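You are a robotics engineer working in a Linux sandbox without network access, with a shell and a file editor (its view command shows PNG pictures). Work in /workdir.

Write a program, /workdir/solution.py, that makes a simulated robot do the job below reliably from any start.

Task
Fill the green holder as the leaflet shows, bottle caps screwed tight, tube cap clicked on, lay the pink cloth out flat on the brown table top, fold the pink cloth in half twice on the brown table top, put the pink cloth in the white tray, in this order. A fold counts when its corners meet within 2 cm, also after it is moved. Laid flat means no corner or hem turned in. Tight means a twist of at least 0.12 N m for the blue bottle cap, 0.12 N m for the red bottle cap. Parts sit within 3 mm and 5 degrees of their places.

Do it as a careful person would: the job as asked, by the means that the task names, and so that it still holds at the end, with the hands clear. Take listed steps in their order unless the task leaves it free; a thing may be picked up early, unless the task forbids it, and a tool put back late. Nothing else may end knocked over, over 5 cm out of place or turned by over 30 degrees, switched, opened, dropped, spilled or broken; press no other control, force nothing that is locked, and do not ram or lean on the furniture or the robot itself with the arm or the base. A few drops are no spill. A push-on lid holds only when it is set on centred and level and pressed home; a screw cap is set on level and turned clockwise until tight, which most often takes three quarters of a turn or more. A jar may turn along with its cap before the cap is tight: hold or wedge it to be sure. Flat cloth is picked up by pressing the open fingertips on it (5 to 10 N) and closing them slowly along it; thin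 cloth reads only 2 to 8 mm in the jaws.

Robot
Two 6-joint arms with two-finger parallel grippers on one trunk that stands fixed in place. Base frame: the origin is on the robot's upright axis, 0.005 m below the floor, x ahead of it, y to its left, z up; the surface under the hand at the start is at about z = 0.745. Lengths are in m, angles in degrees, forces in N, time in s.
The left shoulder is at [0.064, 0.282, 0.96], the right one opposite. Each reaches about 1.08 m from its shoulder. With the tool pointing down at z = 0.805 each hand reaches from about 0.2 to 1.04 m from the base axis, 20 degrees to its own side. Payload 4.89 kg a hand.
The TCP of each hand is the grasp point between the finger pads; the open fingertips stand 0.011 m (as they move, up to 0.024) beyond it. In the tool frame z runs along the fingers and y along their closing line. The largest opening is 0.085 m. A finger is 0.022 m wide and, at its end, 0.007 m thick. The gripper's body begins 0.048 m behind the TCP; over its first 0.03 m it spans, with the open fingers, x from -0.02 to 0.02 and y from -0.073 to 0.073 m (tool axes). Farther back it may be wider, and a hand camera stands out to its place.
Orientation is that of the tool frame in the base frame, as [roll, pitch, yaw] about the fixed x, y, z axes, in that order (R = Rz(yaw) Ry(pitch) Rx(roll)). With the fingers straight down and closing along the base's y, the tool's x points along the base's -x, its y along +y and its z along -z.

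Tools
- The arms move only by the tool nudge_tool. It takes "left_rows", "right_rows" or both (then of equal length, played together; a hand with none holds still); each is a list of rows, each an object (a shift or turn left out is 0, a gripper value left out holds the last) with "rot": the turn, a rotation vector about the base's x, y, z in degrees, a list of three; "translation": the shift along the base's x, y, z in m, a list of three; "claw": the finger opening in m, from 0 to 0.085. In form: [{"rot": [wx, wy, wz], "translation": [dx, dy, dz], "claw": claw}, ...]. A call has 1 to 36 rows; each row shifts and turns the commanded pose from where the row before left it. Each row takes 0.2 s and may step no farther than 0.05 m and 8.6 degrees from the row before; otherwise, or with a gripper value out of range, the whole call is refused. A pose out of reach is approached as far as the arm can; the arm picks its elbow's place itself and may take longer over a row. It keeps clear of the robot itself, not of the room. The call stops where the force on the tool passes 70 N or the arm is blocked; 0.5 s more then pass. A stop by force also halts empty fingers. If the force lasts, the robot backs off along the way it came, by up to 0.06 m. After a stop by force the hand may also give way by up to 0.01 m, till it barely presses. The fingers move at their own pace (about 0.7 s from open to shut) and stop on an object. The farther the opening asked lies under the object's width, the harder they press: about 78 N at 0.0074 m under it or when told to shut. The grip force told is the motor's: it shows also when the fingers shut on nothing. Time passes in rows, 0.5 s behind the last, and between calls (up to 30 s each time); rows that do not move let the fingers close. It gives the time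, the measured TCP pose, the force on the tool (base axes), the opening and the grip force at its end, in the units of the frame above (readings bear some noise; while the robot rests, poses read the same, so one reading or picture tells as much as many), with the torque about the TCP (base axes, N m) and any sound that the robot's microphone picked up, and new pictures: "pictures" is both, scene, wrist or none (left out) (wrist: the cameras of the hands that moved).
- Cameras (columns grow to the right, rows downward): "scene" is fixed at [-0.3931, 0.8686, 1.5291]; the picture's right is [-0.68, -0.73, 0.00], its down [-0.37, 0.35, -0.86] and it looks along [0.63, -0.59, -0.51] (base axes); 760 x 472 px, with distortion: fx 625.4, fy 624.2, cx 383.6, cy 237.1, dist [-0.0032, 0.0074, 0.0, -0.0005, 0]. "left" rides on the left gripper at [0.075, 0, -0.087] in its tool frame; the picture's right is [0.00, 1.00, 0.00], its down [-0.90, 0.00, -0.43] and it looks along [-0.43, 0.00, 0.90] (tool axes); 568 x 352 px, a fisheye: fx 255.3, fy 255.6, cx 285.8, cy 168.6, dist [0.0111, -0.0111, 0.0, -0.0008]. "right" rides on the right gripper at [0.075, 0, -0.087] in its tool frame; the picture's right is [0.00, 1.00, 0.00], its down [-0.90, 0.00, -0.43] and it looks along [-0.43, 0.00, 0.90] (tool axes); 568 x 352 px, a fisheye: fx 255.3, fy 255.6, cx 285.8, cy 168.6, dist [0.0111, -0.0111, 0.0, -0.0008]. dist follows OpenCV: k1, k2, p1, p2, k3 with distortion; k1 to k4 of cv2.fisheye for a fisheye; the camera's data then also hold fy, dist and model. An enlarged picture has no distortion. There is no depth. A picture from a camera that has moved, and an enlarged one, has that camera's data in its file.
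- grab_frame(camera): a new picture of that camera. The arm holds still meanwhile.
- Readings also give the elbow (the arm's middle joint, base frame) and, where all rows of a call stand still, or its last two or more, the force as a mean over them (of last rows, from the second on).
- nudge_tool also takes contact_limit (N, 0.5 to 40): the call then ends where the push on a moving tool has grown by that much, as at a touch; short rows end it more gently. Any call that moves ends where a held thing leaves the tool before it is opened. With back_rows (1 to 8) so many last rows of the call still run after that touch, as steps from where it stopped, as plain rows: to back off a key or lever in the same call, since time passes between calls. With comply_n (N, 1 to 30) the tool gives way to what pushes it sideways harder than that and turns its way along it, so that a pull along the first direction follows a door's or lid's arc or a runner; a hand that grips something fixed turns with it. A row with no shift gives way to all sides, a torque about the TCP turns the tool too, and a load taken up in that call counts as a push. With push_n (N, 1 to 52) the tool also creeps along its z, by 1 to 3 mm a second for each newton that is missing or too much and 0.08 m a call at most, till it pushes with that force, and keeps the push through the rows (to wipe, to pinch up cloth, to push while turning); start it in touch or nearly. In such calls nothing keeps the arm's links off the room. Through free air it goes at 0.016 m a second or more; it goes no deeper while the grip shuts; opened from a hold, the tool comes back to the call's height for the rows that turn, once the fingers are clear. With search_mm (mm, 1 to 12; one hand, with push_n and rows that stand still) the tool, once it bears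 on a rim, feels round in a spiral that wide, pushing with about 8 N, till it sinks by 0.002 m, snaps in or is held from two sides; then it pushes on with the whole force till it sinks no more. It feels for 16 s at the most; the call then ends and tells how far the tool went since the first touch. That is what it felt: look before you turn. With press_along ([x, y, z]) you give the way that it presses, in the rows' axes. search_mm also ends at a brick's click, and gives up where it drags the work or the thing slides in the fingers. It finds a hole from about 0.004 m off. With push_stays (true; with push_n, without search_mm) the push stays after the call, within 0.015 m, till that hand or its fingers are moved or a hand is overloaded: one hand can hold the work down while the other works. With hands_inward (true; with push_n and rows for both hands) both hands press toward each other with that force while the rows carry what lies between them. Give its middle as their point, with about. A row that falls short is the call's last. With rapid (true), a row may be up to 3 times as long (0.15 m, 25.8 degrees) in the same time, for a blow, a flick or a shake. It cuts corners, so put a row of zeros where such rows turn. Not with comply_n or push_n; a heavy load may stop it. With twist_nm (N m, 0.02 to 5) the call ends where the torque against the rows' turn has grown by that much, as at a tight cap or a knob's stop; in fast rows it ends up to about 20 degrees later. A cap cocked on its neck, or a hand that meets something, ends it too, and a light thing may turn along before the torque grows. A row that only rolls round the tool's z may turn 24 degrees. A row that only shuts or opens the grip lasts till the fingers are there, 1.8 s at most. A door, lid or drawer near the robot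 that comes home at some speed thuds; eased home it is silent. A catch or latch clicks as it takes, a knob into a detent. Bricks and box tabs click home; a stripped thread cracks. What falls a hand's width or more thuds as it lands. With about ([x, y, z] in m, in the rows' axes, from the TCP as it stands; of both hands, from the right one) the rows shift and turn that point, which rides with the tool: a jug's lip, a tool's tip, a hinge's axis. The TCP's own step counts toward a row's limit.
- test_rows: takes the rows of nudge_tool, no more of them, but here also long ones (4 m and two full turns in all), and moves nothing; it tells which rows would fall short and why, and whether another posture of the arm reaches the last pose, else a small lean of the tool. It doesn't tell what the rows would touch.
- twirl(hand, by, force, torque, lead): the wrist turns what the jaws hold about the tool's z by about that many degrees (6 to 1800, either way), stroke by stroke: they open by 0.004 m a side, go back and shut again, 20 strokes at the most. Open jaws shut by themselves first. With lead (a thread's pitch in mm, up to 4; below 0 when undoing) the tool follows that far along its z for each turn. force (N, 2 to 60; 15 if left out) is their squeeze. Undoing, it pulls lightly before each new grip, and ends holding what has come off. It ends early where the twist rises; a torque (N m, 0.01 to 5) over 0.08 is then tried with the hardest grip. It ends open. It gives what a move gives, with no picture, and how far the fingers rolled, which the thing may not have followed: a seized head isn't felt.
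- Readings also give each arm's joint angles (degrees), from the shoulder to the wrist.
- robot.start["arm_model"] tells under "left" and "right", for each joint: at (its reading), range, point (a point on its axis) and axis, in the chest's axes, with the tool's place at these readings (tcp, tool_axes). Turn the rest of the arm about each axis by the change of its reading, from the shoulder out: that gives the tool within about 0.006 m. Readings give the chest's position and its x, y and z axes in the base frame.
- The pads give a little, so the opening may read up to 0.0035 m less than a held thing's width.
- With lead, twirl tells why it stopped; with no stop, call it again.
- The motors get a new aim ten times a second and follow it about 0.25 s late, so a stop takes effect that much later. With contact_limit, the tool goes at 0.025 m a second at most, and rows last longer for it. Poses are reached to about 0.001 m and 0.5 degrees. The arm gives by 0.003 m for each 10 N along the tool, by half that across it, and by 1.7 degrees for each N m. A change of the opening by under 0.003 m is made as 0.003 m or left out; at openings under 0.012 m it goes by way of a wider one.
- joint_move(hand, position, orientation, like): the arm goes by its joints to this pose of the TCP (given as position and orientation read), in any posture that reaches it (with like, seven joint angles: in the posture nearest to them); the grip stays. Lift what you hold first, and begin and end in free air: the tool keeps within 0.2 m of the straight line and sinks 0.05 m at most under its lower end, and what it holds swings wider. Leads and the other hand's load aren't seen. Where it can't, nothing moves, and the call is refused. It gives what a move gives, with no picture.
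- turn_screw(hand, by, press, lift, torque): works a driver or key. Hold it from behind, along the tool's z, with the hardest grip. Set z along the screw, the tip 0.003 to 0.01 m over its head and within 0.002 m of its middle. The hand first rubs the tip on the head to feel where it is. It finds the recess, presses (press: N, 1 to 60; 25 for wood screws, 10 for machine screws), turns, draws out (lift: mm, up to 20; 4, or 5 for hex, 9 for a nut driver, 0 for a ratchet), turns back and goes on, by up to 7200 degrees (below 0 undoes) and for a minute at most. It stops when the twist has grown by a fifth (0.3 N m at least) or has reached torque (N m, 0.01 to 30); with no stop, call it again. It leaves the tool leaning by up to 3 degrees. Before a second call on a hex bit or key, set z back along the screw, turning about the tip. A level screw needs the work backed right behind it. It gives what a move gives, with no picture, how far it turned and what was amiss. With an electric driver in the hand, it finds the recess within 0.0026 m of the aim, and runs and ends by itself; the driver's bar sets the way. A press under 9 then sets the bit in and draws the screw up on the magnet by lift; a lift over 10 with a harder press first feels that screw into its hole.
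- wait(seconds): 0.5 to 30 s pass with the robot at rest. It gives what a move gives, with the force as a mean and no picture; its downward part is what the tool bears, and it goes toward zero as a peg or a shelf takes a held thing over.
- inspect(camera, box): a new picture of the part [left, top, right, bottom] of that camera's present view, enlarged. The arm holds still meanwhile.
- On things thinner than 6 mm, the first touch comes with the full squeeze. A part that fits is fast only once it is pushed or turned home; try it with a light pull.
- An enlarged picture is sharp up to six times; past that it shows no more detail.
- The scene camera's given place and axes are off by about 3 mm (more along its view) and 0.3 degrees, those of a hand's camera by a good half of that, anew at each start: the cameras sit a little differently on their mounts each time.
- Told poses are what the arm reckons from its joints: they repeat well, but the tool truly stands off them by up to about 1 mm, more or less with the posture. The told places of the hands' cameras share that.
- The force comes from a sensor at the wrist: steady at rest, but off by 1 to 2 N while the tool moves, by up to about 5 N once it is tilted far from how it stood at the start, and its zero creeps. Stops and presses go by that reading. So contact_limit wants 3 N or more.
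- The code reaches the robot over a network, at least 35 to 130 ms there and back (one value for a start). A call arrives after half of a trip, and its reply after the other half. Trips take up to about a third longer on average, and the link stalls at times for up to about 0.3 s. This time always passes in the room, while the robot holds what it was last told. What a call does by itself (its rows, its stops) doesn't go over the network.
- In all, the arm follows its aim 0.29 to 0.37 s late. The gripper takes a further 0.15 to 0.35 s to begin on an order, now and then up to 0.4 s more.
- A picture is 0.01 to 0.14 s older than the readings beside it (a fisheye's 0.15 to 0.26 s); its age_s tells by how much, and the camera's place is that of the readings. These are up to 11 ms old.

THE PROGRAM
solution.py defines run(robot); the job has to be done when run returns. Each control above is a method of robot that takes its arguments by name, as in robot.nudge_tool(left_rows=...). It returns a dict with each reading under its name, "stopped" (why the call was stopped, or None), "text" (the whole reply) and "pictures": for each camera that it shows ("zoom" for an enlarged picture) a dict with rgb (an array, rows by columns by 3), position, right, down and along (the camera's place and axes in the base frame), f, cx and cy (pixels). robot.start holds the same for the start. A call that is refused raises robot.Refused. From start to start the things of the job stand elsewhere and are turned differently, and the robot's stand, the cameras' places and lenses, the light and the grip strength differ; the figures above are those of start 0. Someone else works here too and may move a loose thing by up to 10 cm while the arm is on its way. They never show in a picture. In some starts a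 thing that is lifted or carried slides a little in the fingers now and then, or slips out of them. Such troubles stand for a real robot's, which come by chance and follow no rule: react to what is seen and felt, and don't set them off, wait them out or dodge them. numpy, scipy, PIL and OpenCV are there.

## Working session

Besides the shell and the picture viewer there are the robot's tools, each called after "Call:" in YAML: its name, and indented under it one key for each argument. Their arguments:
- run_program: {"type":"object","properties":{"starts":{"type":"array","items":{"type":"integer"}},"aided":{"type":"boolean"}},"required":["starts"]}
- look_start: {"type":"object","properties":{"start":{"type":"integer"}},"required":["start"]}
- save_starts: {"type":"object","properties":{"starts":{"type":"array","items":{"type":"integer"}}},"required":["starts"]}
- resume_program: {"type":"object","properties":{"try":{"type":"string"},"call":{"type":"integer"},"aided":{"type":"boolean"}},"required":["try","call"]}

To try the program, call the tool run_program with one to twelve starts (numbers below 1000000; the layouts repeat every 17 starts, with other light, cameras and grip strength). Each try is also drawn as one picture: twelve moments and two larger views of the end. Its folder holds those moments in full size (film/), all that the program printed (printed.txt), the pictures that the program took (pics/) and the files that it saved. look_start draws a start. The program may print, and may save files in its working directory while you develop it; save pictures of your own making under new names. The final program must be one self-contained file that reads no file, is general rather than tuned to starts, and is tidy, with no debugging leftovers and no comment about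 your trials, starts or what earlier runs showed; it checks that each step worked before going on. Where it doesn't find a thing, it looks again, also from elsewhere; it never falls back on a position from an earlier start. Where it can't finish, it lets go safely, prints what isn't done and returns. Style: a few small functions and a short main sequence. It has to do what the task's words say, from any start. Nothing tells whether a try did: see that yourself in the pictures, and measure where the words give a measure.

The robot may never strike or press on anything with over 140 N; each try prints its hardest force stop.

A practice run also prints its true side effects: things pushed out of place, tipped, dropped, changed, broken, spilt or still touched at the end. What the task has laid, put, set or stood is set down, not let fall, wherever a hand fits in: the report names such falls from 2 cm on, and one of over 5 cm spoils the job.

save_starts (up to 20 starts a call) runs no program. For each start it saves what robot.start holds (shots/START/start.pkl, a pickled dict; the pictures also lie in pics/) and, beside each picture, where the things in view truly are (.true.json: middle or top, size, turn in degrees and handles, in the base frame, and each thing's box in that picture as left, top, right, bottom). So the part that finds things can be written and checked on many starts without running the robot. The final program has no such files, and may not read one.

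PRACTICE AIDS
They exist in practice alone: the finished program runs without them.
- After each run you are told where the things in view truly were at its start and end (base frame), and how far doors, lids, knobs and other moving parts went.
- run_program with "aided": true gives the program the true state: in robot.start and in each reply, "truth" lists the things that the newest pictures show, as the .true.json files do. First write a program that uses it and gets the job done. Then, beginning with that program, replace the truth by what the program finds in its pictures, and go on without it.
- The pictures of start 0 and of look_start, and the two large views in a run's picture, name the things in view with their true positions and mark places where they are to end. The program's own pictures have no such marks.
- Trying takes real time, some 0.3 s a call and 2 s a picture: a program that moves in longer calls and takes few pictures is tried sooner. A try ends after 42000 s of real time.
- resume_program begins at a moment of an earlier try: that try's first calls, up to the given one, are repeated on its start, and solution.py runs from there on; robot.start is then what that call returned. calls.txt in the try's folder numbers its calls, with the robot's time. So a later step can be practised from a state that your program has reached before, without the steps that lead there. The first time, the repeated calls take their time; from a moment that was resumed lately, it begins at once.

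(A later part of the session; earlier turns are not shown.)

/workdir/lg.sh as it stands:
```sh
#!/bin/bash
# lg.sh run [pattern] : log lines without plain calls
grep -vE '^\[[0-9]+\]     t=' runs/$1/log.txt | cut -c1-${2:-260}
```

```bash
cd /workdir && for s in 0 16 7 22; do echo == $s; ./lg.sh 014_start$s 200| grep -E 'INHAND|SEAT|TWIRL|NEWK|missing|TRUE' | sed 's/ mine (.*//'; done
```

```text
== 0
[3] NEWKEYS {'left_gripper_width': 0.0853, 'right_position': [0.4502, -0.45, 1.0495], 'left_grip_force': 0.0, 'right_wrist_torque': [-0.02, 0.06, -0.01], 'right_grip_force': 0.0, 'chest axes': [[1.0, 
[4] NEWKEYS {'right_mean force': [0.33, 0.19, 0.13], "left joints allow a turn about the tool's z of": [170.0, -170.0], 'left_mean force': [0.06, -0.15, 0.77]}
[5] NEWKEYS {'1.26 times; it has an f, cx and cy of its own': ''}
[7] NEWKEYS {'1.32 times; it has an f, cx and cy of its own': ''}
[9] NEWKEYS {'1.56 times; it has an f, cx and cy of its own': ''}
[11] missing []
[13] NEWKEYS {'1.84 times; it has an f, cx and cy of its own': ''}
[15] NEWKEYS {'5.42 times; it has an f, cx and cy of its own': ''}
[22] NEWKEYS {'2.36 times; it has an f, cx and cy of its own': ''}
[24] NEWKEYS {'taken': ''}
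[24] INHAND cleaner bottle true-mine [-0.7  1.   0.2] tilt 0 yaw 95.0 w 0.0241
[25] SEAT cleaner bottle [ 0.4649  0.2619 -0.3437]
[29] NEWKEYS {'5.26 times; it has an f, cx and cy of its own': ''}
[30] TRUE home cleaner bottle ([0.668, 0.333, 0.79], 95.0, 0, [0.749, 0.83])
[34] NEWKEYS {'6.02 times; it has an f, cx and cy of its own': ''}
[39] NEWKEYS {'2.37 times; it has an f, cx and cy of its own': ''}
[41] INHAND anti-static bottle true-mine [-0.8  0.8 -0.6] tilt 1 yaw 95.0 w 0.022
[42] NEWKEYS {'stopped in row 11 (left hand)': "the force on the tool changed by as much as was asked; the commanded pose now lies on the row's line, as far along as the tool got"}
[42] SEAT anti-static bottle [0.5772 0.2207 0.0384]
[47] TRUE home anti-static bottle ([0.672, 0.286, 0.79], 95.0, 0, [0.749, 0.83])
[49] NEWKEYS {'1.82 times; it has an f, cx and cy of its own': ''}
[51] NEWKEYS {'6.46 times; it has an f, cx and cy of its own': ''}
[59] NEWKEYS {'2.82 times; it has an f, cx and cy of its own': ''}
[61] INHAND blue cap true-mine [-0.3  1.4 -0.2] tilt 1 yaw -16.0 w 0.0229
[62] NEWKEYS {'stopped in row 10 (left hand)': "the force on the tool changed by as much as was asked; the commanded pose now lies on the row's line, as far along as the tool got"}
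[62] SEAT blue cap [ 0.1252 -0.092   6.1239]
[63] NEWKEYS {'fingers rolled': 728.0, 'strokes': 6}
[63] TWIRL the twist at the wrist rose to the torque asked for 728.0
[67] NEWKEYS {'6.71 times; it has an f, cx and cy of its own': ''}
[68] TRUE home blue cap ([0.668, 0.333, 0.823], -17.0, 0, [0.811, 0.834])
[80] NEWKEYS {'2.80 times; it has an f, cx and cy of its own': ''}
[82] INHAND red cap true-mine [-0.4  1.7 -0.4] tilt 0 yaw 134.0 w 0.0229
[83] NEWKEYS {'stopped in row 9 (left hand)': "the force on the tool changed by as much as was asked; the commanded pose now lies on the row's line, as far along as the tool got"}
[83] SEAT red cap [0.3595 0.2727 6.8644]
[84] TWIRL the twist at the wrist rose to the torque asked for 745.0
[89] TRUE home red cap ([0.672, 0.287, 0.823], 133.0, 0, [0.811, 0.834])
[93] NEWKEYS {'2.45 times; it has an f, cx and cy of its own': ''}
[101] NEWKEYS {'1.43 times; it has an f, cx and cy of its own': ''}
[103] INHAND brush true-mine [ 0.   0.9 -0.5] tilt 0 yaw 65.0 w 0.0159
[104] SEAT brush [-0.0138  0.3105 -2.227 ]
[108] NEWKEYS {'2.42 times; it has an f, cx and cy of its own': ''}
[109] TRUE home brush ([0.674, 0.253, 0.807], 65.0, 0, [0.749, 0.864])
[111] NEWKEYS {'1.83 times; it has an f, cx and cy of its own': ''}
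[113] NEWKEYS {'7.74 times; it has an f, cx and cy of its own': ''}
[121] NEWKEYS {'3.16 times; it has an f, cx and cy of its own': ''}
[123] INHAND tube true-mine [-0.4  1.1 -0.2] tilt 0 yaw 95.0 w 0.022
[124] SEAT tube [ 0.0983 -0.5498 -0.2302]
[128] NEWKEYS {'7.63 times; it has an f, cx and cy of its own': ''}
[129] TRUE home tube ([0.678, 0.223, 0.785], 95.0, 0, [0.749, 0.821])
[133] NEWKEYS {'6.38 times; it has an f, cx and cy of its own': ''}
[141] NEWKEYS {'2.94 times; it has an f, cx and cy of its own': ''}
[143] INHAND tube cap true-mine [-1.4  0.9 -0.6] tilt 0 yaw -171.0 w 0.0223
[144] NEWKEYS {'stopped in row 7 (left hand)': "the force on the tool changed by as much as was asked; the commanded pose now lies on the row's line, as far along as the tool got"}
[144] SEAT tube cap [-0.3145 -0.1752  1.4045]
[146] TRUE p25 tube cap ([0.679, 0.222, 0.82], -173.0, 0, [0.812, 0.828])
[151] NEWKEYS {'5.99 times; it has an f, cx and cy of its own': ''}
[152] TRUE home tube cap ([0.678, 0.223, 0.82], -175.0, 0, [0.812, 0.828])
[156] NEWKEYS {'5.81 times; it has an f, cx and cy of its own': ''}
== 16
[3] NEWKEYS {'right_grip_force': 0.0, 'left_elbow': [0.0491, 0.4098, 1.3849], 'left_wrist_torque': [0.02, 0.07, 0.0], 'left_grip_force': 0.1, 'right_orientation': [179.8, 0.4, -179.9], 'chest axes': [
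[4] NEWKEYS {'right_mean force': [0.26, 0.06, -0.73], 'left_mean force': [-0.19, -1.22, 1.03], "left joints allow a turn about the tool's z of": [170.0, -170.0]}
[5] NEWKEYS {'1.28 times; it has an f, cx and cy of its own': ''}
[7] NEWKEYS {'1.32 times; it has an f, cx and cy of its own': ''}
[9] NEWKEYS {'1.55 times; it has an f, cx and cy of its own': ''}
[13] NEWKEYS {'1.56 times; it has an f, cx and cy of its own': ''}
[19] NEWKEYS {'1.60 times; it has an f, cx and cy of its own': ''}
[19] missing []
[21] NEWKEYS {'1.82 times; it has an f, cx and cy of its own': ''}
[23] NEWKEYS {'5.42 times; it has an f, cx and cy of its own': ''}
[31] NEWKEYS {'2.39 times; it has an f, cx and cy of its own': ''}
[33] NEWKEYS {'taken': ''}
[33] INHAND cleaner bottle true-mine [ 0.6 -0.8  0.2] tilt 0 yaw -87.0 w 0.0241
[34] SEAT cleaner bottle [0.0928 0.4473 0.1421]
[38] NEWKEYS {'5.37 times; it has an f, cx and cy of its own': ''}
[39] TRUE home cleaner bottle ([0.84, 0.393, 0.794], -87.0, 0, [0.753, 0.834])
[41] NEWKEYS {'1.83 times; it has an f, cx and cy of its own': ''}
[43] NEWKEYS {'6.02 times; it has an f, cx and cy of its own': ''}
[51] INHAND anti-static bottle true-mine [ 0.1 -0.2  0.5] tilt 0 yaw 92.0 w 0.022
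[52] SEAT anti-static bottle [0.2287 0.1801 0.3775]
[56] NEWKEYS {'5.89 times; it has an f, cx and cy of its own': ''}
[57] TRUE home anti-static bottle ([0.842, 0.346, 0.794], 93.0, 0, [0.753, 0.834])
[61] NEWKEYS {'6.38 times; it has an f, cx and cy of its own': ''}
[69] NEWKEYS {'2.82 times; it has an f, cx and cy of its own': ''}
[71] INHAND blue cap true-mine [ 0.2 -0.5  0.9] tilt 0 yaw 79.0 w 0.0223
[72] NEWKEYS {'stopped in row 10 (left hand)': "the force on the tool changed by as much as was asked; the commanded pose now lies on the row's line, as far along as the tool got"}
[72] SEAT blue cap [ 0.2366 -0.1337  7.4716]
[73] NEWKEYS {'fingers rolled': 728.0, 'strokes': 6}
[73] TWIRL the twist at the wrist rose to the torque asked for 728.0
[77] NEWKEYS {'6.72 times; it has an f, cx and cy of its own': ''}
[78] TRUE home blue cap ([0.84, 0.392, 0.827], 78.0, 0, [0.816, 0.839])
[80] NEWKEYS {'1.84 times; it has an f, cx and cy of its own': ''}
[82] NEWKEYS {'6.46 times; it has an f, cx and cy of its own': ''}
[90] NEWKEYS {'2.80 times; it has an f, cx and cy of its own': ''}
[92] INHAND red cap true-mine [-0.3 -0.3  0.5] tilt 0 yaw 9.0 w 0.0229
[93] SEAT red cap [0.1744 0.0135 6.7089]
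[94] TWIRL the twist at the wrist rose to the torque asked for 736.0
[98] NEWKEYS {'6.64 times; it has an f, cx and cy of its own': ''}
[99] TRUE home red cap ([0.842, 0.347, 0.827], 11.0, 0, [0.816, 0.839])
[103] NEWKEYS {'2.34 times; it has an f, cx and cy of its own': ''}
[109] NEWKEYS {'1.42 times; it has an f, cx and cy of its own': ''}
[111] INHAND brush true-mine [ 0.5 -0.4 -0.3] tilt 0 yaw 47.0 w 0.0159
[112] NEWKEYS {'stopped in row 11 (left hand)': "the force on the tool changed by as much as was asked; the commanded pose now lies on the row's line, as far along as the tool got"}
[112] SEAT brush [ 0.9628 -0.2669  0.2941]
[116] NEWKEYS {'2.33 times; it has an f, cx and cy of its own': ''}
[117] TRUE home brush ([0.843, 0.312, 0.811], 47.0, 0, [0.753, 0.869])
[121] NEWKEYS {'7.74 times; it has an f, cx and cy of its own': ''}
[129] NEWKEYS {'3.12 times; it has an f, cx and cy of its own': ''}
[131] INHAND tube true-mine [ 0.3 -0.1  0.7] tilt 0 yaw 47.0 w 0.022
[132] SEAT tube [0.4207 0.6294 0.039 ]
[136] NEWKEYS {'7.66 times; it has an f, cx and cy of its own': ''}
[137] TRUE home tube ([0.844, 0.283, 0.79], 47.0, 0, [0.754, 0.826])
[149] NEWKEYS {'2.91 times; it has an f, cx and cy of its own': ''}
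[151] INHAND tube cap true-mine [0.1 0.1 0.9] tilt 1 yaw 136.0 w 0.0229
[152] SEAT tube cap [ 0.0216 -0.5221  0.8673]
[154] TRUE p25 tube cap ([0.845, 0.282, 0.825], 137.0, 0, [0.817, 0.833])
[155] NEWKEYS {'heard': 'snap'}
[159] NEWKEYS {'5.90 times; it has an f, cx and cy of its own': ''}
[160] TRUE home tube cap ([0.845, 0.282, 0.824], 136.0, 0, [0.816, 0.832])
[164] NEWKEYS {'5.87 times; it has an f, cx and cy of its own': ''}
== 7
[3] NEWKEYS {'left_position': [0.5144, 0.2211, 1.0865], 'right_joint angles': [-24.7, -16.1, 0.0, 117.3, 101.2, 89.6, -24.8], 'left_elbow': [0.0493, 0.414, 1.385], 'right_wrist_torque': [-0.06, 0.05, 
[4] NEWKEYS {'left_mean force': [0.35, 0.17, 0.57], 'right_mean force': [0.07, 0.02, 0.21], "left joints allow a turn about the tool's z of": [170.0, -170.0]}
[5] NEWKEYS {'1.30 times; it has an f, cx and cy of its own': ''}
[7] NEWKEYS {'1.32 times; it has an f, cx and cy of its own': ''}
[9] NEWKEYS {'1.56 times; it has an f, cx and cy of its own': ''}
[13] NEWKEYS {'1.55 times; it has an f, cx and cy of its own': ''}
[19] NEWKEYS {'1.58 times; it has an f, cx and cy of its own': ''}
[19] missing ['blower']
[21] NEWKEYS {'1.86 times; it has an f, cx and cy of its own': ''}
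[23] NEWKEYS {'5.37 times; it has an f, cx and cy of its own': ''}
[31] NEWKEYS {'2.36 times; it has an f, cx and cy of its own': ''}
[33] NEWKEYS {'taken': ''}
[33] INHAND cleaner bottle true-mine [0.4 1.4 0. ] tilt 0 yaw 91.0 w 0.024
[34] NEWKEYS {'stopped in row 11 (left hand)': "the force on the tool changed by as much as was asked; the commanded pose now lies on the row's line, as far along as the tool got"}
[34] SEAT cleaner bottle [ 0.3926 -0.1872  0.4396]
[38] NEWKEYS {'5.42 times; it has an f, cx and cy of its own': ''}
[39] TRUE home cleaner bottle ([0.76, 0.328, 0.781], 91.0, 0, [0.741, 0.822])
[41] NEWKEYS {'1.83 times; it has an f, cx and cy of its own': ''}
[49] NEWKEYS {'1.82 times; it has an f, cx and cy of its own': ''}
[51] NEWKEYS {'5.95 times; it has an f, cx and cy of its own': ''}
[57] NEWKEYS {'2.37 times; it has an f, cx and cy of its own': ''}
[59] INHAND anti-static bottle true-mine [0.4 0.2 0.9] tilt 0 yaw -89.0 w 0.0219
[60] SEAT anti-static bottle [ 0.4194 -0.1888  0.1774]
[64] NEWKEYS {'5.89 times; it has an f, cx and cy of its own': ''}
[65] TRUE home anti-static bottle ([0.76, 0.282, 0.781], -89.0, 0, [0.741, 0.822])
[69] NEWKEYS {'6.46 times; it has an f, cx and cy of its own': ''}
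[77] NEWKEYS {'2.83 times; it has an f, cx and cy of its own': ''}
[79] INHAND blue cap true-mine [1.  0.4 1.2] tilt 0 yaw 170.0 w 0.0224
[80] NEWKEYS {'stopped in row 8 (left hand)': "the force on the tool changed by as much as was asked; the commanded pose now lies on the row's line, as far along as the tool got"}
[81] NEWKEYS {'the left tool went since the first touch': [-0.0021, 0.0013, -0.004]}
[81] SEAT blue cap [-2.1281  1.2661  6.4445]
[82] NEWKEYS {'fingers rolled': 729.0, 'strokes': 6}
[82] TWIRL the twist at the wrist rose to the torque asked for 729.0
[86] NEWKEYS {'6.72 times; it has an f, cx and cy of its own': ''}
[87] TRUE home blue cap ([0.76, 0.328, 0.815], 168.0, 0, [0.803, 0.826])
[91] NEWKEYS {'6.38 times; it has an f, cx and cy of its own': ''}
[98] NEWKEYS {'2.80 times; it has an f, cx and cy of its own': ''}
[100] INHAND red cap true-mine [0.7 0.5 1.2] tilt 0 yaw 13.0 w 0.0224
[101] NEWKEYS {'stopped in row 9 (left hand)': "the force on the tool changed by as much as was asked; the commanded pose now lies on the row's line, as far along as the tool got"}
[102] SEAT red cap [1.1439 2.6325 7.2013]
[103] TWIRL the twist at the wrist rose to the torque asked for 736.0
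[107] NEWKEYS {'6.82 times; it has an f, cx and cy of its own': ''}
[108] TRUE home red cap ([0.76, 0.282, 0.815], 13.0, 0, [0.803, 0.826])
[110] NEWKEYS {'1.84 times; it has an f, cx and cy of its own': ''}
[112] NEWKEYS {'2.33 times; it has an f, cx and cy of its own': ''}
[122] INHAND brush true-mine [1.  0.9 1.4] tilt 0 yaw 46.0 w 0.016
[123] SEAT brush [ 0.2419 -0.4727 -0.2628]
[128] TRUE home brush ([0.761, 0.248, 0.799], 46.0, 0, [0.741, 0.856])
[132] NEWKEYS {'6.00 times; it has an f, cx and cy of its own': ''}
[137] NEWKEYS {'2.62 times; it has an f, cx and cy of its own': ''}
[139] INHAND tube true-mine [1.  0.6 0.1] tilt 1 yaw -124.0 w 0.0219
[140] SEAT tube [-0.322   0.0618 -0.0467]
[144] NEWKEYS {'5.94 times; it has an f, cx and cy of its own': ''}
[145] TRUE home tube ([0.76, 0.218, 0.777], -124.0, 0, [0.741, 0.813])
== 22
[3] NEWKEYS {'left_orientation': [-180.0, 0.1, 180.0], 'chest axes': [[1.0, -0.0001, 0.0], [0.0001, 1.0, 0.0], [0.0, 0.0, 1.0]], 'right_gripper_width': 0.0853, 'left_wrist_force': [0.2, 0.4, -0.1], 'l
[4] NEWKEYS {'right_mean force': [-0.1, -0.2, -0.02], "left joints allow a turn about the tool's z of": [170.0, -170.0], 'left_mean force': [0.61, -0.08, -0.31]}
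[5] NEWKEYS {'1.08 times; it has an f, cx and cy of its own': ''}
[7] NEWKEYS {'1.32 times; it has an f, cx and cy of its own': ''}
[9] NEWKEYS {'1.55 times; it has an f, cx and cy of its own': ''}
[11] NEWKEYS {'1.56 times; it has an f, cx and cy of its own': ''}
[19] NEWKEYS {'1.58 times; it has an f, cx and cy of its own': ''}
[19] missing ['blower', 'tube cap']
[21] NEWKEYS {'1.83 times; it has an f, cx and cy of its own': ''}
[23] NEWKEYS {'5.37 times; it has an f, cx and cy of its own': ''}
[31] NEWKEYS {'2.36 times; it has an f, cx and cy of its own': ''}
[33] NEWKEYS {'taken': ''}
[33] INHAND cleaner bottle true-mine [-1.  -1.9 -0. ] tilt 0 yaw -92.0 w 0.0239
[34] SEAT cleaner bottle [0.0085 0.3488 0.1543]
[38] NEWKEYS {'5.26 times; it has an f, cx and cy of its own': ''}
[39] TRUE home cleaner bottle ([0.786, 0.328, 0.794], -93.0, 0, [0.753, 0.834])
[49] NEWKEYS {'6.02 times; it has an f, cx and cy of its own': ''}
[59] INHAND anti-static bottle true-mine [-0.8 -1.5 -0.2] tilt 0 yaw -92.0 w 0.0221
[60] SEAT anti-static bottle [ 0.0299 -0.0452  0.009 ]
[64] NEWKEYS {'5.89 times; it has an f, cx and cy of its own': ''}
[65] TRUE home anti-static bottle ([0.784, 0.282, 0.794], -92.0, 0, [0.753, 0.834])
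[69] NEWKEYS {'6.38 times; it has an f, cx and cy of its own': ''}
[77] NEWKEYS {'2.81 times; it has an f, cx and cy of its own': ''}
[79] INHAND blue cap true-mine [-0.  -0.7  0.4] tilt 0 yaw -157.0 w 0.0229
[80] NEWKEYS {'stopped in row 9 (left hand)': "the force on the tool changed by as much as was asked; the commanded pose now lies on the row's line, as far along as the tool got"}
[81] NEWKEYS {'the left tool went since the first touch': [-0.0023, 0.0, -0.0016]}
[81] SEAT blue cap [-2.0208 -0.8073  4.7421]
[82] NEWKEYS {'fingers rolled': 723.0, 'strokes': 6}
[82] TWIRL the twist at the wrist rose to the torque asked for 723.0
[86] NEWKEYS {'6.63 times; it has an f, cx and cy of its own': ''}
[87] TRUE home blue cap ([0.786, 0.328, 0.827], -158.0, 0, [0.816, 0.839])
[89] NEWKEYS {'1.82 times; it has an f, cx and cy of its own': ''}
[99] NEWKEYS {'2.83 times; it has an f, cx and cy of its own': ''}
[101] INHAND red cap true-mine [-0.  -1.1  0.2] tilt 0 yaw -112.0 w 0.0229
[103] SEAT red cap [ 1.4572 -1.7775  5.336 ]
[104] TWIRL the twist at the wrist rose to the torque asked for 740.0
[108] NEWKEYS {'6.64 times; it has an f, cx and cy of its own': ''}
[109] TRUE home red cap ([0.784, 0.282, 0.827], -112.0, 0, [0.816, 0.839])
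[113] NEWKEYS {'2.33 times; it has an f, cx and cy of its own': ''}
[121] NEWKEYS {'1.39 times; it has an f, cx and cy of its own': ''}
[123] INHAND brush true-mine [-0.7 -0.2 -0.7] tilt 0 yaw 57.0 w 0.0161
[124] SEAT brush [ 0.8771  0.5275 -1.545 ]
[128] NEWKEYS {'2.31 times; it has an f, cx and cy of its own': ''}
[129] TRUE home brush ([0.781, 0.248, 0.811], 58.0, 0, [0.753, 0.869])
[133] NEWKEYS {'7.66 times; it has an f, cx and cy of its own': ''}
[141] NEWKEYS {'3.18 times; it has an f, cx and cy of its own': ''}
[143] INHAND tube true-mine [-0.9  0.3 -0.4] tilt 0 yaw -59.0 w 0.0221
[144] SEAT tube [ 0.6597  0.1124 -0.4784]
[148] NEWKEYS {'7.63 times; it has an f, cx and cy of its own': ''}
[149] TRUE home tube ([0.782, 0.219, 0.79], -58.0, 0, [0.754, 0.826])
```

```bash
cd /workdir && wc -l src/*.py exp/*.py && cat src/10_motion.py
```

```text
  206 src/10_motion.py
   97 src/20_vision.py
  134 src/30_fit.py
  193 src/40_scene.py
  218 src/50_kit.py
   66 src/60_cloth.py
   38 exp/cl.py
   49 exp/dbg.py
   23 exp/e1.py
   18 exp/e2.py
   30 exp/e3.py
   20 exp/e4.py
   24 exp/e5.py
   21 exp/e6.py
   19 exp/e7.py
   33 exp/k0.py
   84 exp/lib0.py
 1273 total
"""Fill the wiping-kit holder, then spread the pink cloth, fold it twice and lay it in the tray."""
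import functools
import itertools
from dataclasses import dataclass

import cv2
import numpy as np
from scipy import ndimage
from scipy.optimize import least_squares
from scipy.spatial import ConvexHull
from scipy.spatial.transform import Rotation

HANDS = ("left", "right")
X, Y, Z = np.eye(3)
DOWN = np.diag([-1.0, 1.0, -1.0])
OPEN = 0.085


class Trouble(Exception):
    """A step did not work out."""


# ---------------------------------------------------------------- geometry

def unit(v):
    v = np.asarray(v, float)
    return v / np.maximum(np.linalg.norm(v, axis=-1, keepdims=True), 1e-12)


def norm(v):
    return np.linalg.norm(v, axis=-1)


def turn(axis, degrees):
    return Rotation.from_rotvec(unit(axis) * np.radians(degrees)).as_matrix()


def rotvec(matrix):
    return Rotation.from_matrix(matrix).as_rotvec(degrees=True)


def heading(v):
    return np.degrees(np.arctan2(v[1], v[0]))


def level(degrees):
    return np.array([np.cos(np.radians(degrees)), np.sin(np.radians(degrees)), 0.0])


def wrap(degrees, period=360):
    return (degrees + period / 2) % period - period / 2


def at_height(point, z):
    return np.array([point[0], point[1], z])


class Pose:
    """A rigid frame: position p and rotation matrix R."""

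    def __init__(self, p=(0, 0, 0), R=None):
        self.p = np.array(p, float)
        self.R = np.eye(3) if R is None else np.array(R, float)

    def __matmul__(self, other):
        return Pose(self(other.p), self.R @ other.R)

    def __call__(self, points):
        return np.asarray(points, float) @ self.R.T + self.p

    def inv(self):
        return Pose(-self.p @ self.R, self.R.T)

    def shifted(self, by):
        return Pose(self.p + by, self.R)

    def varied(self, step):
        """Shifted by step[:3] and turned about its origin by the rotation vector step[3:]."""
        return Pose(self.p + step[:3], Rotation.from_rotvec(step[3:]).as_matrix() @ self.R)

    def toward(self, other, share):
        spin = Rotation.from_matrix(other.R @ self.R.T).as_rotvec()
        return self.varied(np.r_[other.p - self.p, spin] * share)


def hand_down(point, camera_side, lean=0.0):
    """Fingers down at a point, the camera toward a heading; lean tips the wrist away from the camera."""
    return Pose(point, turn(Z, camera_side + 180) @ turn(Y, lean) @ DOWN)


# ---------------------------------------------------------------- arms

class Arm:
    """Closed-form reach and wrist roll of one arm, with the elbow up."""

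    def __init__(self, model, chest):
        points, axes = np.array(model["point"]) + chest, np.array(model["axis"])
        gap = lambda a, b, axis: norm(np.cross(b - a, unit(axis)))
        self.base = at_height(points[0], points[1][2])
        self.longest = gap(points[1], points[3], axes[1]) + gap(points[3], points[4], axes[1])
        self.offset = (points[5] - self.base) @ unit(axes[1])
        self.wrist = gap(points[5], points[6], axes[6])
        self.flange = gap(points[5], model["tcp"] + chest, axes[5])

    def wrist_axis(self, p, along):
        centre = p - self.flange * along - self.base
        out = heading(centre) - np.degrees(np.arcsin(np.clip(self.offset / norm(centre[:2]), -1, 1)))
        axis = np.cross(along, level(out + 90))
        knuckle = centre - self.wrist * unit(axis)
        return axis, np.hypot(knuckle @ level(out), knuckle[2])

    def roll(self, pose):
        back = -self.wrist_axis(pose.p, pose.R[:, 2])[0]
        return np.degrees(np.arctan2(np.cross(back, pose.R[:, 0]) @ pose.R[:, 2], back @ pose.R[:, 0]))

    def reaches(self, pose, spare=0.006):
        axis, span = self.wrist_axis(pose.p, pose.R[:, 2])
        return 0.25 < span < self.longest - spare and norm(axis) > 0.35 and abs(self.roll(pose)) < 171

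    def between(self, start, end, share):
        """A pose on the way from start to end that keeps the wrist roll inside its range."""
        p = start.p + (end.p - start.p) * share
        along = unit(start.R[:, 2] * (1 - share) + end.R[:, 2] * share)
        roll = self.roll(start) * (1 - share) + self.roll(end) * share
        x = turn(along, roll) @ -unit(self.wrist_axis(p, along)[0])
        return Pose(p, np.c_[x, np.cross(along, x), along])


def resample(paths, step, degrees):
    """Spread rows evenly over dense paths (one per hand), so that no row is longer than asked."""
    lengths = [[max(norm(b.p - a.p) / step, norm(rotvec(b.R @ a.R.T)) / degrees)
                for a, b in zip(path, path[1:])] for path in paths.values()]
    run = np.r_[0, np.cumsum(np.max(lengths, axis=0) + 1e-9)]
    marks = np.interp(np.linspace(0, run[-1], int(np.ceil(run[-1])) + 1), run, np.arange(len(run)))
    index = np.minimum(marks.astype(int), len(run) - 2)
    return {hand: [path[i].toward(path[i + 1], mark - i) for i, mark in zip(index, marks)]
            for hand, path in paths.items()}


class Rig:
    """The robot with its latest readings, and moves given as poses."""

    def __init__(self, robot):
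        self.robot = robot
        self.reading = dict(robot.start)
        chest = np.array(robot.start["chest position"])
        self.arm = {hand: Arm(robot.start["arm_model"][hand], chest) for hand in HANDS}
        self.mount, self.browns = {hand: Pose() for hand in HANDS}, {}

    def call(self, control, **arguments):
        reply = getattr(self.robot, control)(**arguments)
        self.reading.update(reply)
        return reply

    def pose(self, hand):
        angles = self.reading[hand + "_orientation"]
        return Pose(self.reading[hand + "_position"], Rotation.from_euler("xyz", angles, degrees=True).as_matrix())

    def width(self, hand):
        return self.reading[hand + "_gripper_width"]

    def force(self, hand):
        return np.array(self.reading[hand + "_wrist_force"])

    def rows(self, rows, **options):
        """Play rows for one or both hands; tells why they were stopped, or None."""
        for first in range(0, max(map(len, rows.values())), 36):
            part = {hand + "_rows": each[first:first + 36] for hand, each in rows.items()}
            stopped = self.call("nudge_tool", **part, **options)["stopped"]
            if stopped:
                return stopped
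        return None

    def follow(self, paths, step=0.045, degrees=8.0, claw=None, rest=0, **options):
        """Run the hands together through dense lists of poses, from where they stand."""
        paths = resample({hand: [self.pose(hand)] + list(path) for hand, path in paths.items()}, step, degrees)
        rows = {hand: [{"translation": (b.p - a.p).tolist(), "rot": rotvec(b.R @ a.R.T).tolist()}
                       for a, b in zip(path, path[1:])] + [{}] * rest for hand, path in paths.items()}
        if claw is not None:
            for each in rows.values():
                each[0]["claw"] = float(min(claw, OPEN))
        return self.rows(rows, **options)

    def route(self, hand, *stops):
        legs = zip((self.pose(hand),) + stops, stops)
        return [self.arm[hand].between(a, b, share) for a, b in legs for share in np.linspace(0, 1, 13)[1:]]

    def move(self, hand, *stops, **options):
        return self.follow({hand: self.route(hand, *stops)}, **options)

    def move_both(self, stops, **options):
        return self.follow({hand: self.route(hand, *each) for hand, each in stops.items()}, **options)

    def shift(self, hand, by, **options):
        return self.follow({hand: [self.pose(hand).shifted(by)]}, **options)

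    def settle(self, hand, goal):
        """Take up what is left between the hand and its goal."""
        for _ in range(3):
            now = self.pose(hand)
            if norm(goal.p - now.p) < 0.0004 and norm(rotvec(goal.R @ now.R.T)) < 0.35:
                break
            self.follow({hand: [goal]})

    def grip(self, hands, width, **options):
        return self.rows({hand: [{"claw": float(np.clip(width, 0, OPEN))}] for hand in hands}, **options)
```

```bash
cd /workdir && cat src/00*.py 2>/dev/null; cat src/20_vision.py src/30_fit.py
```

```text
# ---------------------------------------------------------------- pictures

# Hues as (log red/green, log blue/green), counted from the hue of the brown table top; shade deepens them.
HUES = {"brown": [(0, 0)], "white": [(-0.22, 0.24), (-0.11, 0.12), (-0.28, 0.08)], "pink": [(0.05, 0.31), (0.2, 0.25)],
        "yellow": [(-0.06, -0.55), (0, -1.1)], "orange": [(0.48, -0.62), (0.5, -1.0)],
        "red": [(0.62, 0.12), (0.85, -0.15), (0.92, -0.55)], "purple": [(0.08, 0.7), (0.33, 1.05)],
        "blue": [(-0.52, 0.65), (-0.7, 0.85)], "teal": [(-0.83, 0.28)], "green": [(-0.55, -0.05), (-0.95, -0.3)]}
COLOURS = list(HUES) + ["black"]
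CAMERA = Pose([0.075, 0, -0.087], np.c_[Y, unit([-0.9026, 0, -0.4305]), unit([-0.4305, 0, 0.9026])])
FREE_VIEW = 17.0


class View:
    """An enlarged (distortion-free) picture of a hand camera, with the colour of each pixel."""

    def __init__(self, rig, hand, picture):
        self.mount, self.hand = rig.mount, hand
        self.tool, self.opening = rig.pose(hand), rig.width(hand)
        axes = np.c_[picture["right"], picture["down"], picture["along"]]
        self.told = Pose(picture["position"], Rotation.from_matrix(axes).as_matrix())
        self.f, self.middle = picture["f"], np.array([picture["cx"], picture["cy"]])
        self.rgb = np.asarray(picture["rgb"], np.float32)
        self.shape = self.rgb.shape[:2]
        self.classify(rig.browns)

    @property
    def camera(self):
        return self.told @ self.mount[self.hand]

    def classify(self, browns):
        logs = np.log(cv2.GaussianBlur(self.rgb, (0, 0), 1.0) + 4)
        tones = np.dstack([logs[..., [0, 2]] - logs[..., [1]], logs.mean(axis=2)])
        some, brown = tones[::4, ::4].reshape(-1, 3), browns.get(self.hand, np.array([0.2, -0.28, 4.5]))
        for reach in (0.1, 0.08) if self.hand in browns else (0.2, 0.14, 0.1, 0.08):
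            near = (norm(some[:, :2] - brown[:2]) < reach) & (some[:, 2] > 3.7)
            if near.mean() > 0.06:
                brown = np.median(some[near], axis=0)
        if near.mean() > 0.35:
            browns[self.hand] = brown
        self.hue, self.light = np.float32(tones - brown)[..., :2], tones[..., 2] - brown[2]
        gaps = [np.min([norm(self.hue - np.float32(hue)) for hue in hues], axis=0) for hues in HUES.values()]
        self.colours = np.argmin(gaps, axis=0)
        dark = self.light < np.where(self.mask("white"), -0.55, -1.0)
        self.colours[dark & self.mask("brown", "white", "pink")] = COLOURS.index("black")

    def mask(self, *names):
        return np.isin(self.colours, [COLOURS.index(name) for name in names])

    def pixels(self, points):
        local = self.camera.inv()(points)
        return local[..., :2] / np.maximum(local[..., 2:], 1e-3) * self.f + self.middle

    def on_plane(self, pixels, z):
        camera = self.camera
        rays = np.c_[(np.reshape(pixels, (-1, 2)) - self.middle) / self.f, np.ones(np.size(pixels) // 2)] @ camera.R.T
        return camera.p + rays * (z - camera.p[2]) / np.minimum(rays[:, 2:], -0.02)

    def holds(self, pixels, margin=2):
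        return np.all((pixels >= margin) & (pixels < np.array(self.shape[::-1]) - 1 - margin), axis=-1)


def picture(rig, hand, points):
    """An enlarged picture that takes in the given points, as far as the camera sees them."""
    lens = rig.robot.start["pictures"][hand]
    local = (rig.pose(hand) @ CAMERA).inv()(points)
    angle = np.minimum(np.arctan2(norm(local[:, :2]), local[:, 2]), 1.0)
    spots = unit(local[:, :2]) * angle[:, None] * lens["f"] + [lens["cx"], lens["cy"]]
    size = np.array(lens["rgb"].shape[1::-1])
    low = np.clip(spots.min(axis=0), 0, size - 60)
    high = np.clip(spots.max(axis=0), low + 60, size)
    reply = rig.call("inspect", camera=hand, box=[int(v) for v in (*low, *high)])
    return View(rig, hand, reply["pictures"]["zoom"])


def ring(centre, radius):
    return np.array([centre + radius * level(angle) for angle in range(0, 360, 30)])


def viewpoint(arm, target, height, side=180.0):
    """A reachable hand pose whose camera sees the target, clear of the fingers, from about overhead."""
    for back in np.arange(0, 0.6, 0.02):
        eye = target + height * Z + back * unit(at_height(arm.base - target, 0))
        along = unit(target - eye)
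        right = unit(np.cross(along, level(side)))
        pose = Pose(eye, turn(right, -FREE_VIEW) @ np.c_[right, np.cross(along, right), along]) @ CAMERA.inv()
        if arm.reaches(pose):
            return pose
    raise Trouble("a place to look at is out of reach")


def outlines(mask, least):
    """Outer contours of the mask's patches of at least so many pixels, the largest first."""
    found = cv2.findContours(mask.astype(np.uint8), cv2.RETR_EXTERNAL, cv2.CHAIN_APPROX_NONE)[0]
    found = sorted(found, key=cv2.contourArea, reverse=True)
    return [each[:, 0].astype(float) for each in found if cv2.contourArea(each) >= least]


# ---------------------------------------------------------------- fitting shapes to pictures

def solid(sections, offset=(0, 0, 0)):
    """Corner points of a convex body from its sections: (z, half x, half y, corner radius), in mm."""
    c, s, _ = np.array([level(angle) for angle in np.arange(5.625, 360, 11.25)]).T
    rings = [np.c_[np.sign(c) * (a - r) + r * c, np.sign(s) * (b - r) + r * s, np.full(len(c), z)]
             for z, a, b, r in sections]
    return np.concatenate(rings) / 1000 + offset


def shadow(view, pose, solids):
    """The pixels that the solids cover."""
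    mask = np.zeros(view.shape, np.uint8)
    for corners in solids:
        hull = cv2.convexHull(np.int32(np.clip(view.pixels(pose(corners)), -4000, 4000) * 16))
        cv2.fillConvexPoly(mask, hull, 1, shift=4)
    return mask


def around(loop, spots, step):
    """Points round a closed loop, evenly spread by its spots, each with a second one a little farther on."""
    run = np.r_[0, np.cumsum(norm(spots - np.roll(spots, -1, axis=0)))]
    marks = np.arange(step / 2, run[-1] - step / 4, step)
    return np.stack([np.stack([np.interp(at, run, np.r_[axis, axis[0]]) for axis in loop.T], axis=1)
                     for at in (marks, marks + step / 4)], axis=1)


def silhouette(view, pose, solids):
    """The solids' common outline in a view, clockwise, as pairs of points in their own frame."""
    inside, pairs = cv2.erode(shadow(view, pose, solids), np.ones((5, 5), np.uint8)), []
    for corners in solids:
        spots = np.float32(view.pixels(pose(corners)))
        order = cv2.convexHull(spots, returnPoints=False)[:, 0]
        pairs.append(around(corners[order], spots[order], max(2.0, cv2.arcLength(spots[order], True) / 150)))
    pairs = np.concatenate(pairs)
    return pairs[sample(inside, view.pixels(pose(pairs)))[:, 0] == 0]


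def sample(image, spots):
    return cv2.remap(np.float32(image), *np.float32(spots).transpose(2, 0, 1), cv2.INTER_LINEAR,
                     borderMode=cv2.BORDER_REPLICATE)


def edges(view, mask, spots, normals, reach):
    """How far along each normal the mask ends at an edge of the picture; nan where it does not."""
    steps = np.arange(-reach - 3, reach + 3.01, 0.25)
    lines = spots[:, None] + normals[:, None] * steps[:, None]
    leaving = -ndimage.gaussian_filter1d(sample(mask, lines), 8, axis=1, order=1) * 20
    contrast = norm(ndimage.gaussian_filter1d(sample(np.sqrt(view.rgb), lines), 3, axis=1, order=1))
    score = (leaving > 0.5) * (abs(steps) <= reach) * contrast ** 0.5 / (1 + (steps / reach) ** 2)
    return np.where(score.max(axis=1) > 0, steps[score.argmax(axis=1)], np.nan)


def fit(view, mask, outline, pose, freedom, hidden=0, reach=0.005):
    """Shift and turn a shape till its outline lies on the mask's edges; gives the pose and the share that agrees.

    freedom tells how far it may go along (m) and about (degrees) x, y and z; hidden pixels do not count.
    """
    scale = np.r_[freedom[:3], np.radians(freedom[3:])]
    placed = lambda u: pose.varied(u * scale)
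    hidden = cv2.dilate(np.zeros(view.shape, np.uint8) | hidden, np.ones((7, 7), np.uint8))
    u, grain = np.zeros(6), norm(pose.p - view.camera.p) / view.f
    for span in np.maximum(np.array([reach, reach * 0.6, 0.0015, 0.001]) / grain, 2.5):
        pairs = outline(placed(u))
        spots = view.pixels(placed(u)(pairs))
        shown = view.holds(spots[:, 0], 4) & (sample(hidden, spots)[:, 0] == 0) if len(pairs) else []
        if np.sum(shown) < 12:
            return pose, 0.0
        points, spots = pairs[shown, 0], spots[shown]
        normals = unit(spots[:, 1] - spots[:, 0])[:, ::-1] * (1, -1)
        goals = spots[:, 0] + normals * edges(view, mask, spots[:, 0], normals, span)[:, None]
        misses = lambda u: np.sum((view.pixels(placed(u)(points)) - goals) * normals, axis=1)
        costs = lambda u: np.r_[np.nan_to_num(np.arcsinh(misses(u) / max(span / 5, 0.5))), u]
        u = least_squares(costs, u, max_nfev=12).x
    return placed(u), np.sum(abs(misses(u)) < max(1.2, 0.0007 / grain)) / max(len(points), len(pairs) / 4)


# ---------------------------------------------------------------- the hand's own shape

def fingertip(opening):
    """How far the fingertips stand beyond the TCP."""
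    return np.sqrt(0.0571 ** 2 - (opening / 2 - 0.0054) ** 2) - 0.0324


def both_fingers(sections, opening, outward):
    return [solid(sections, (0, side * (opening / 2 + outward), fingertip(opening))) for side in (1, -1)]


@functools.cache
def pads(opening):
    return both_fingers([(z, half, 3.2, 0) for z, half in ((-37, 11), (-4, 11), (-1.2, 9.8), (0, 7))], opening, 0.0032)


def fingers(opening):
    """Pads, finger backs, links and palm, in the tool frame."""
    links = [np.array([(x, side * y, z) for x in (-half, half)]) for side in (1, -1) for half, y, z in (
        (0.016, opening / 2, fingertip(opening) - 0.038), (0.016, opening / 2 + 0.014, fingertip(opening) - 0.038),
        (0.012, opening / 2 + 0.034, fingertip(opening) - 0.046), (0.014, 0.075, -0.075), (0.02, 0.01, -0.085))]
    return (pads(opening) + both_fingers([(-38, 8, 4, 0), (-13, 8, 4, 0), (-7, 5, 3, 0)], opening, 0.010)
            + [np.concatenate(links[:5]), np.concatenate(links[5:]), solid([(-100, 20, 45, 0), (-48, 20, 15, 0)])])


@functools.cache
def hand_points(opening):
    """Points spread over the whole hand with its wrist and camera, in the tool frame."""
    rest = [solid([(-260, 45, 45, 45), (-100, 38, 38, 38)]), solid([(-125, 80, 18, 0), (-83, 80, 18, 0)], (0.022, 0, 0))]
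    return np.concatenate([spread(corners) for corners in fingers(opening) + rest])


def spread(corners):
    """Points all over the surface of a convex body."""
    shares = np.array([(a, b, 12 - a - b) for a in range(13) for b in range(13 - a)]) / 12
    points = (shares @ corners[ConvexHull(corners).simplices]).reshape(-1, 3)
    grid = np.clip(np.ptp(corners, axis=0).max() / 12, 0.003, 0.012)
    return np.r_[np.unique(corners, axis=0), points[np.unique(np.round(points / grid), axis=0, return_index=True)[1]]]


def calibrate(rig, hand):
    """Correct the told place of a hand's camera by where it sees its own fingertips."""
    tool, opening = rig.pose(hand), rig.width(hand)
    view = picture(rig, hand, tool(np.concatenate(pads(opening + 0.015) + pads(opening - 0.025))))

    def outline(pose):
        pairs = silhouette(view, pose, pads(opening))
        _, aside, along = pairs[:, 0].T
        return pairs[((abs(aside) < opening / 2 + 0.003) | (along > fingertip(opening) - 0.006)) & (along > -0.015)]

    dark = view.mask("black") | view.mask("white") & (view.light < 0.1)
    seen, share = fit(view, dark, outline, tool, (0.003, 0.003, 0.003, 0, 0, 0))
    if share > 0.7:
        rig.mount[hand] = view.told.inv() @ view.camera.shifted(tool.p - seen.p)
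    return share > 0.7
```

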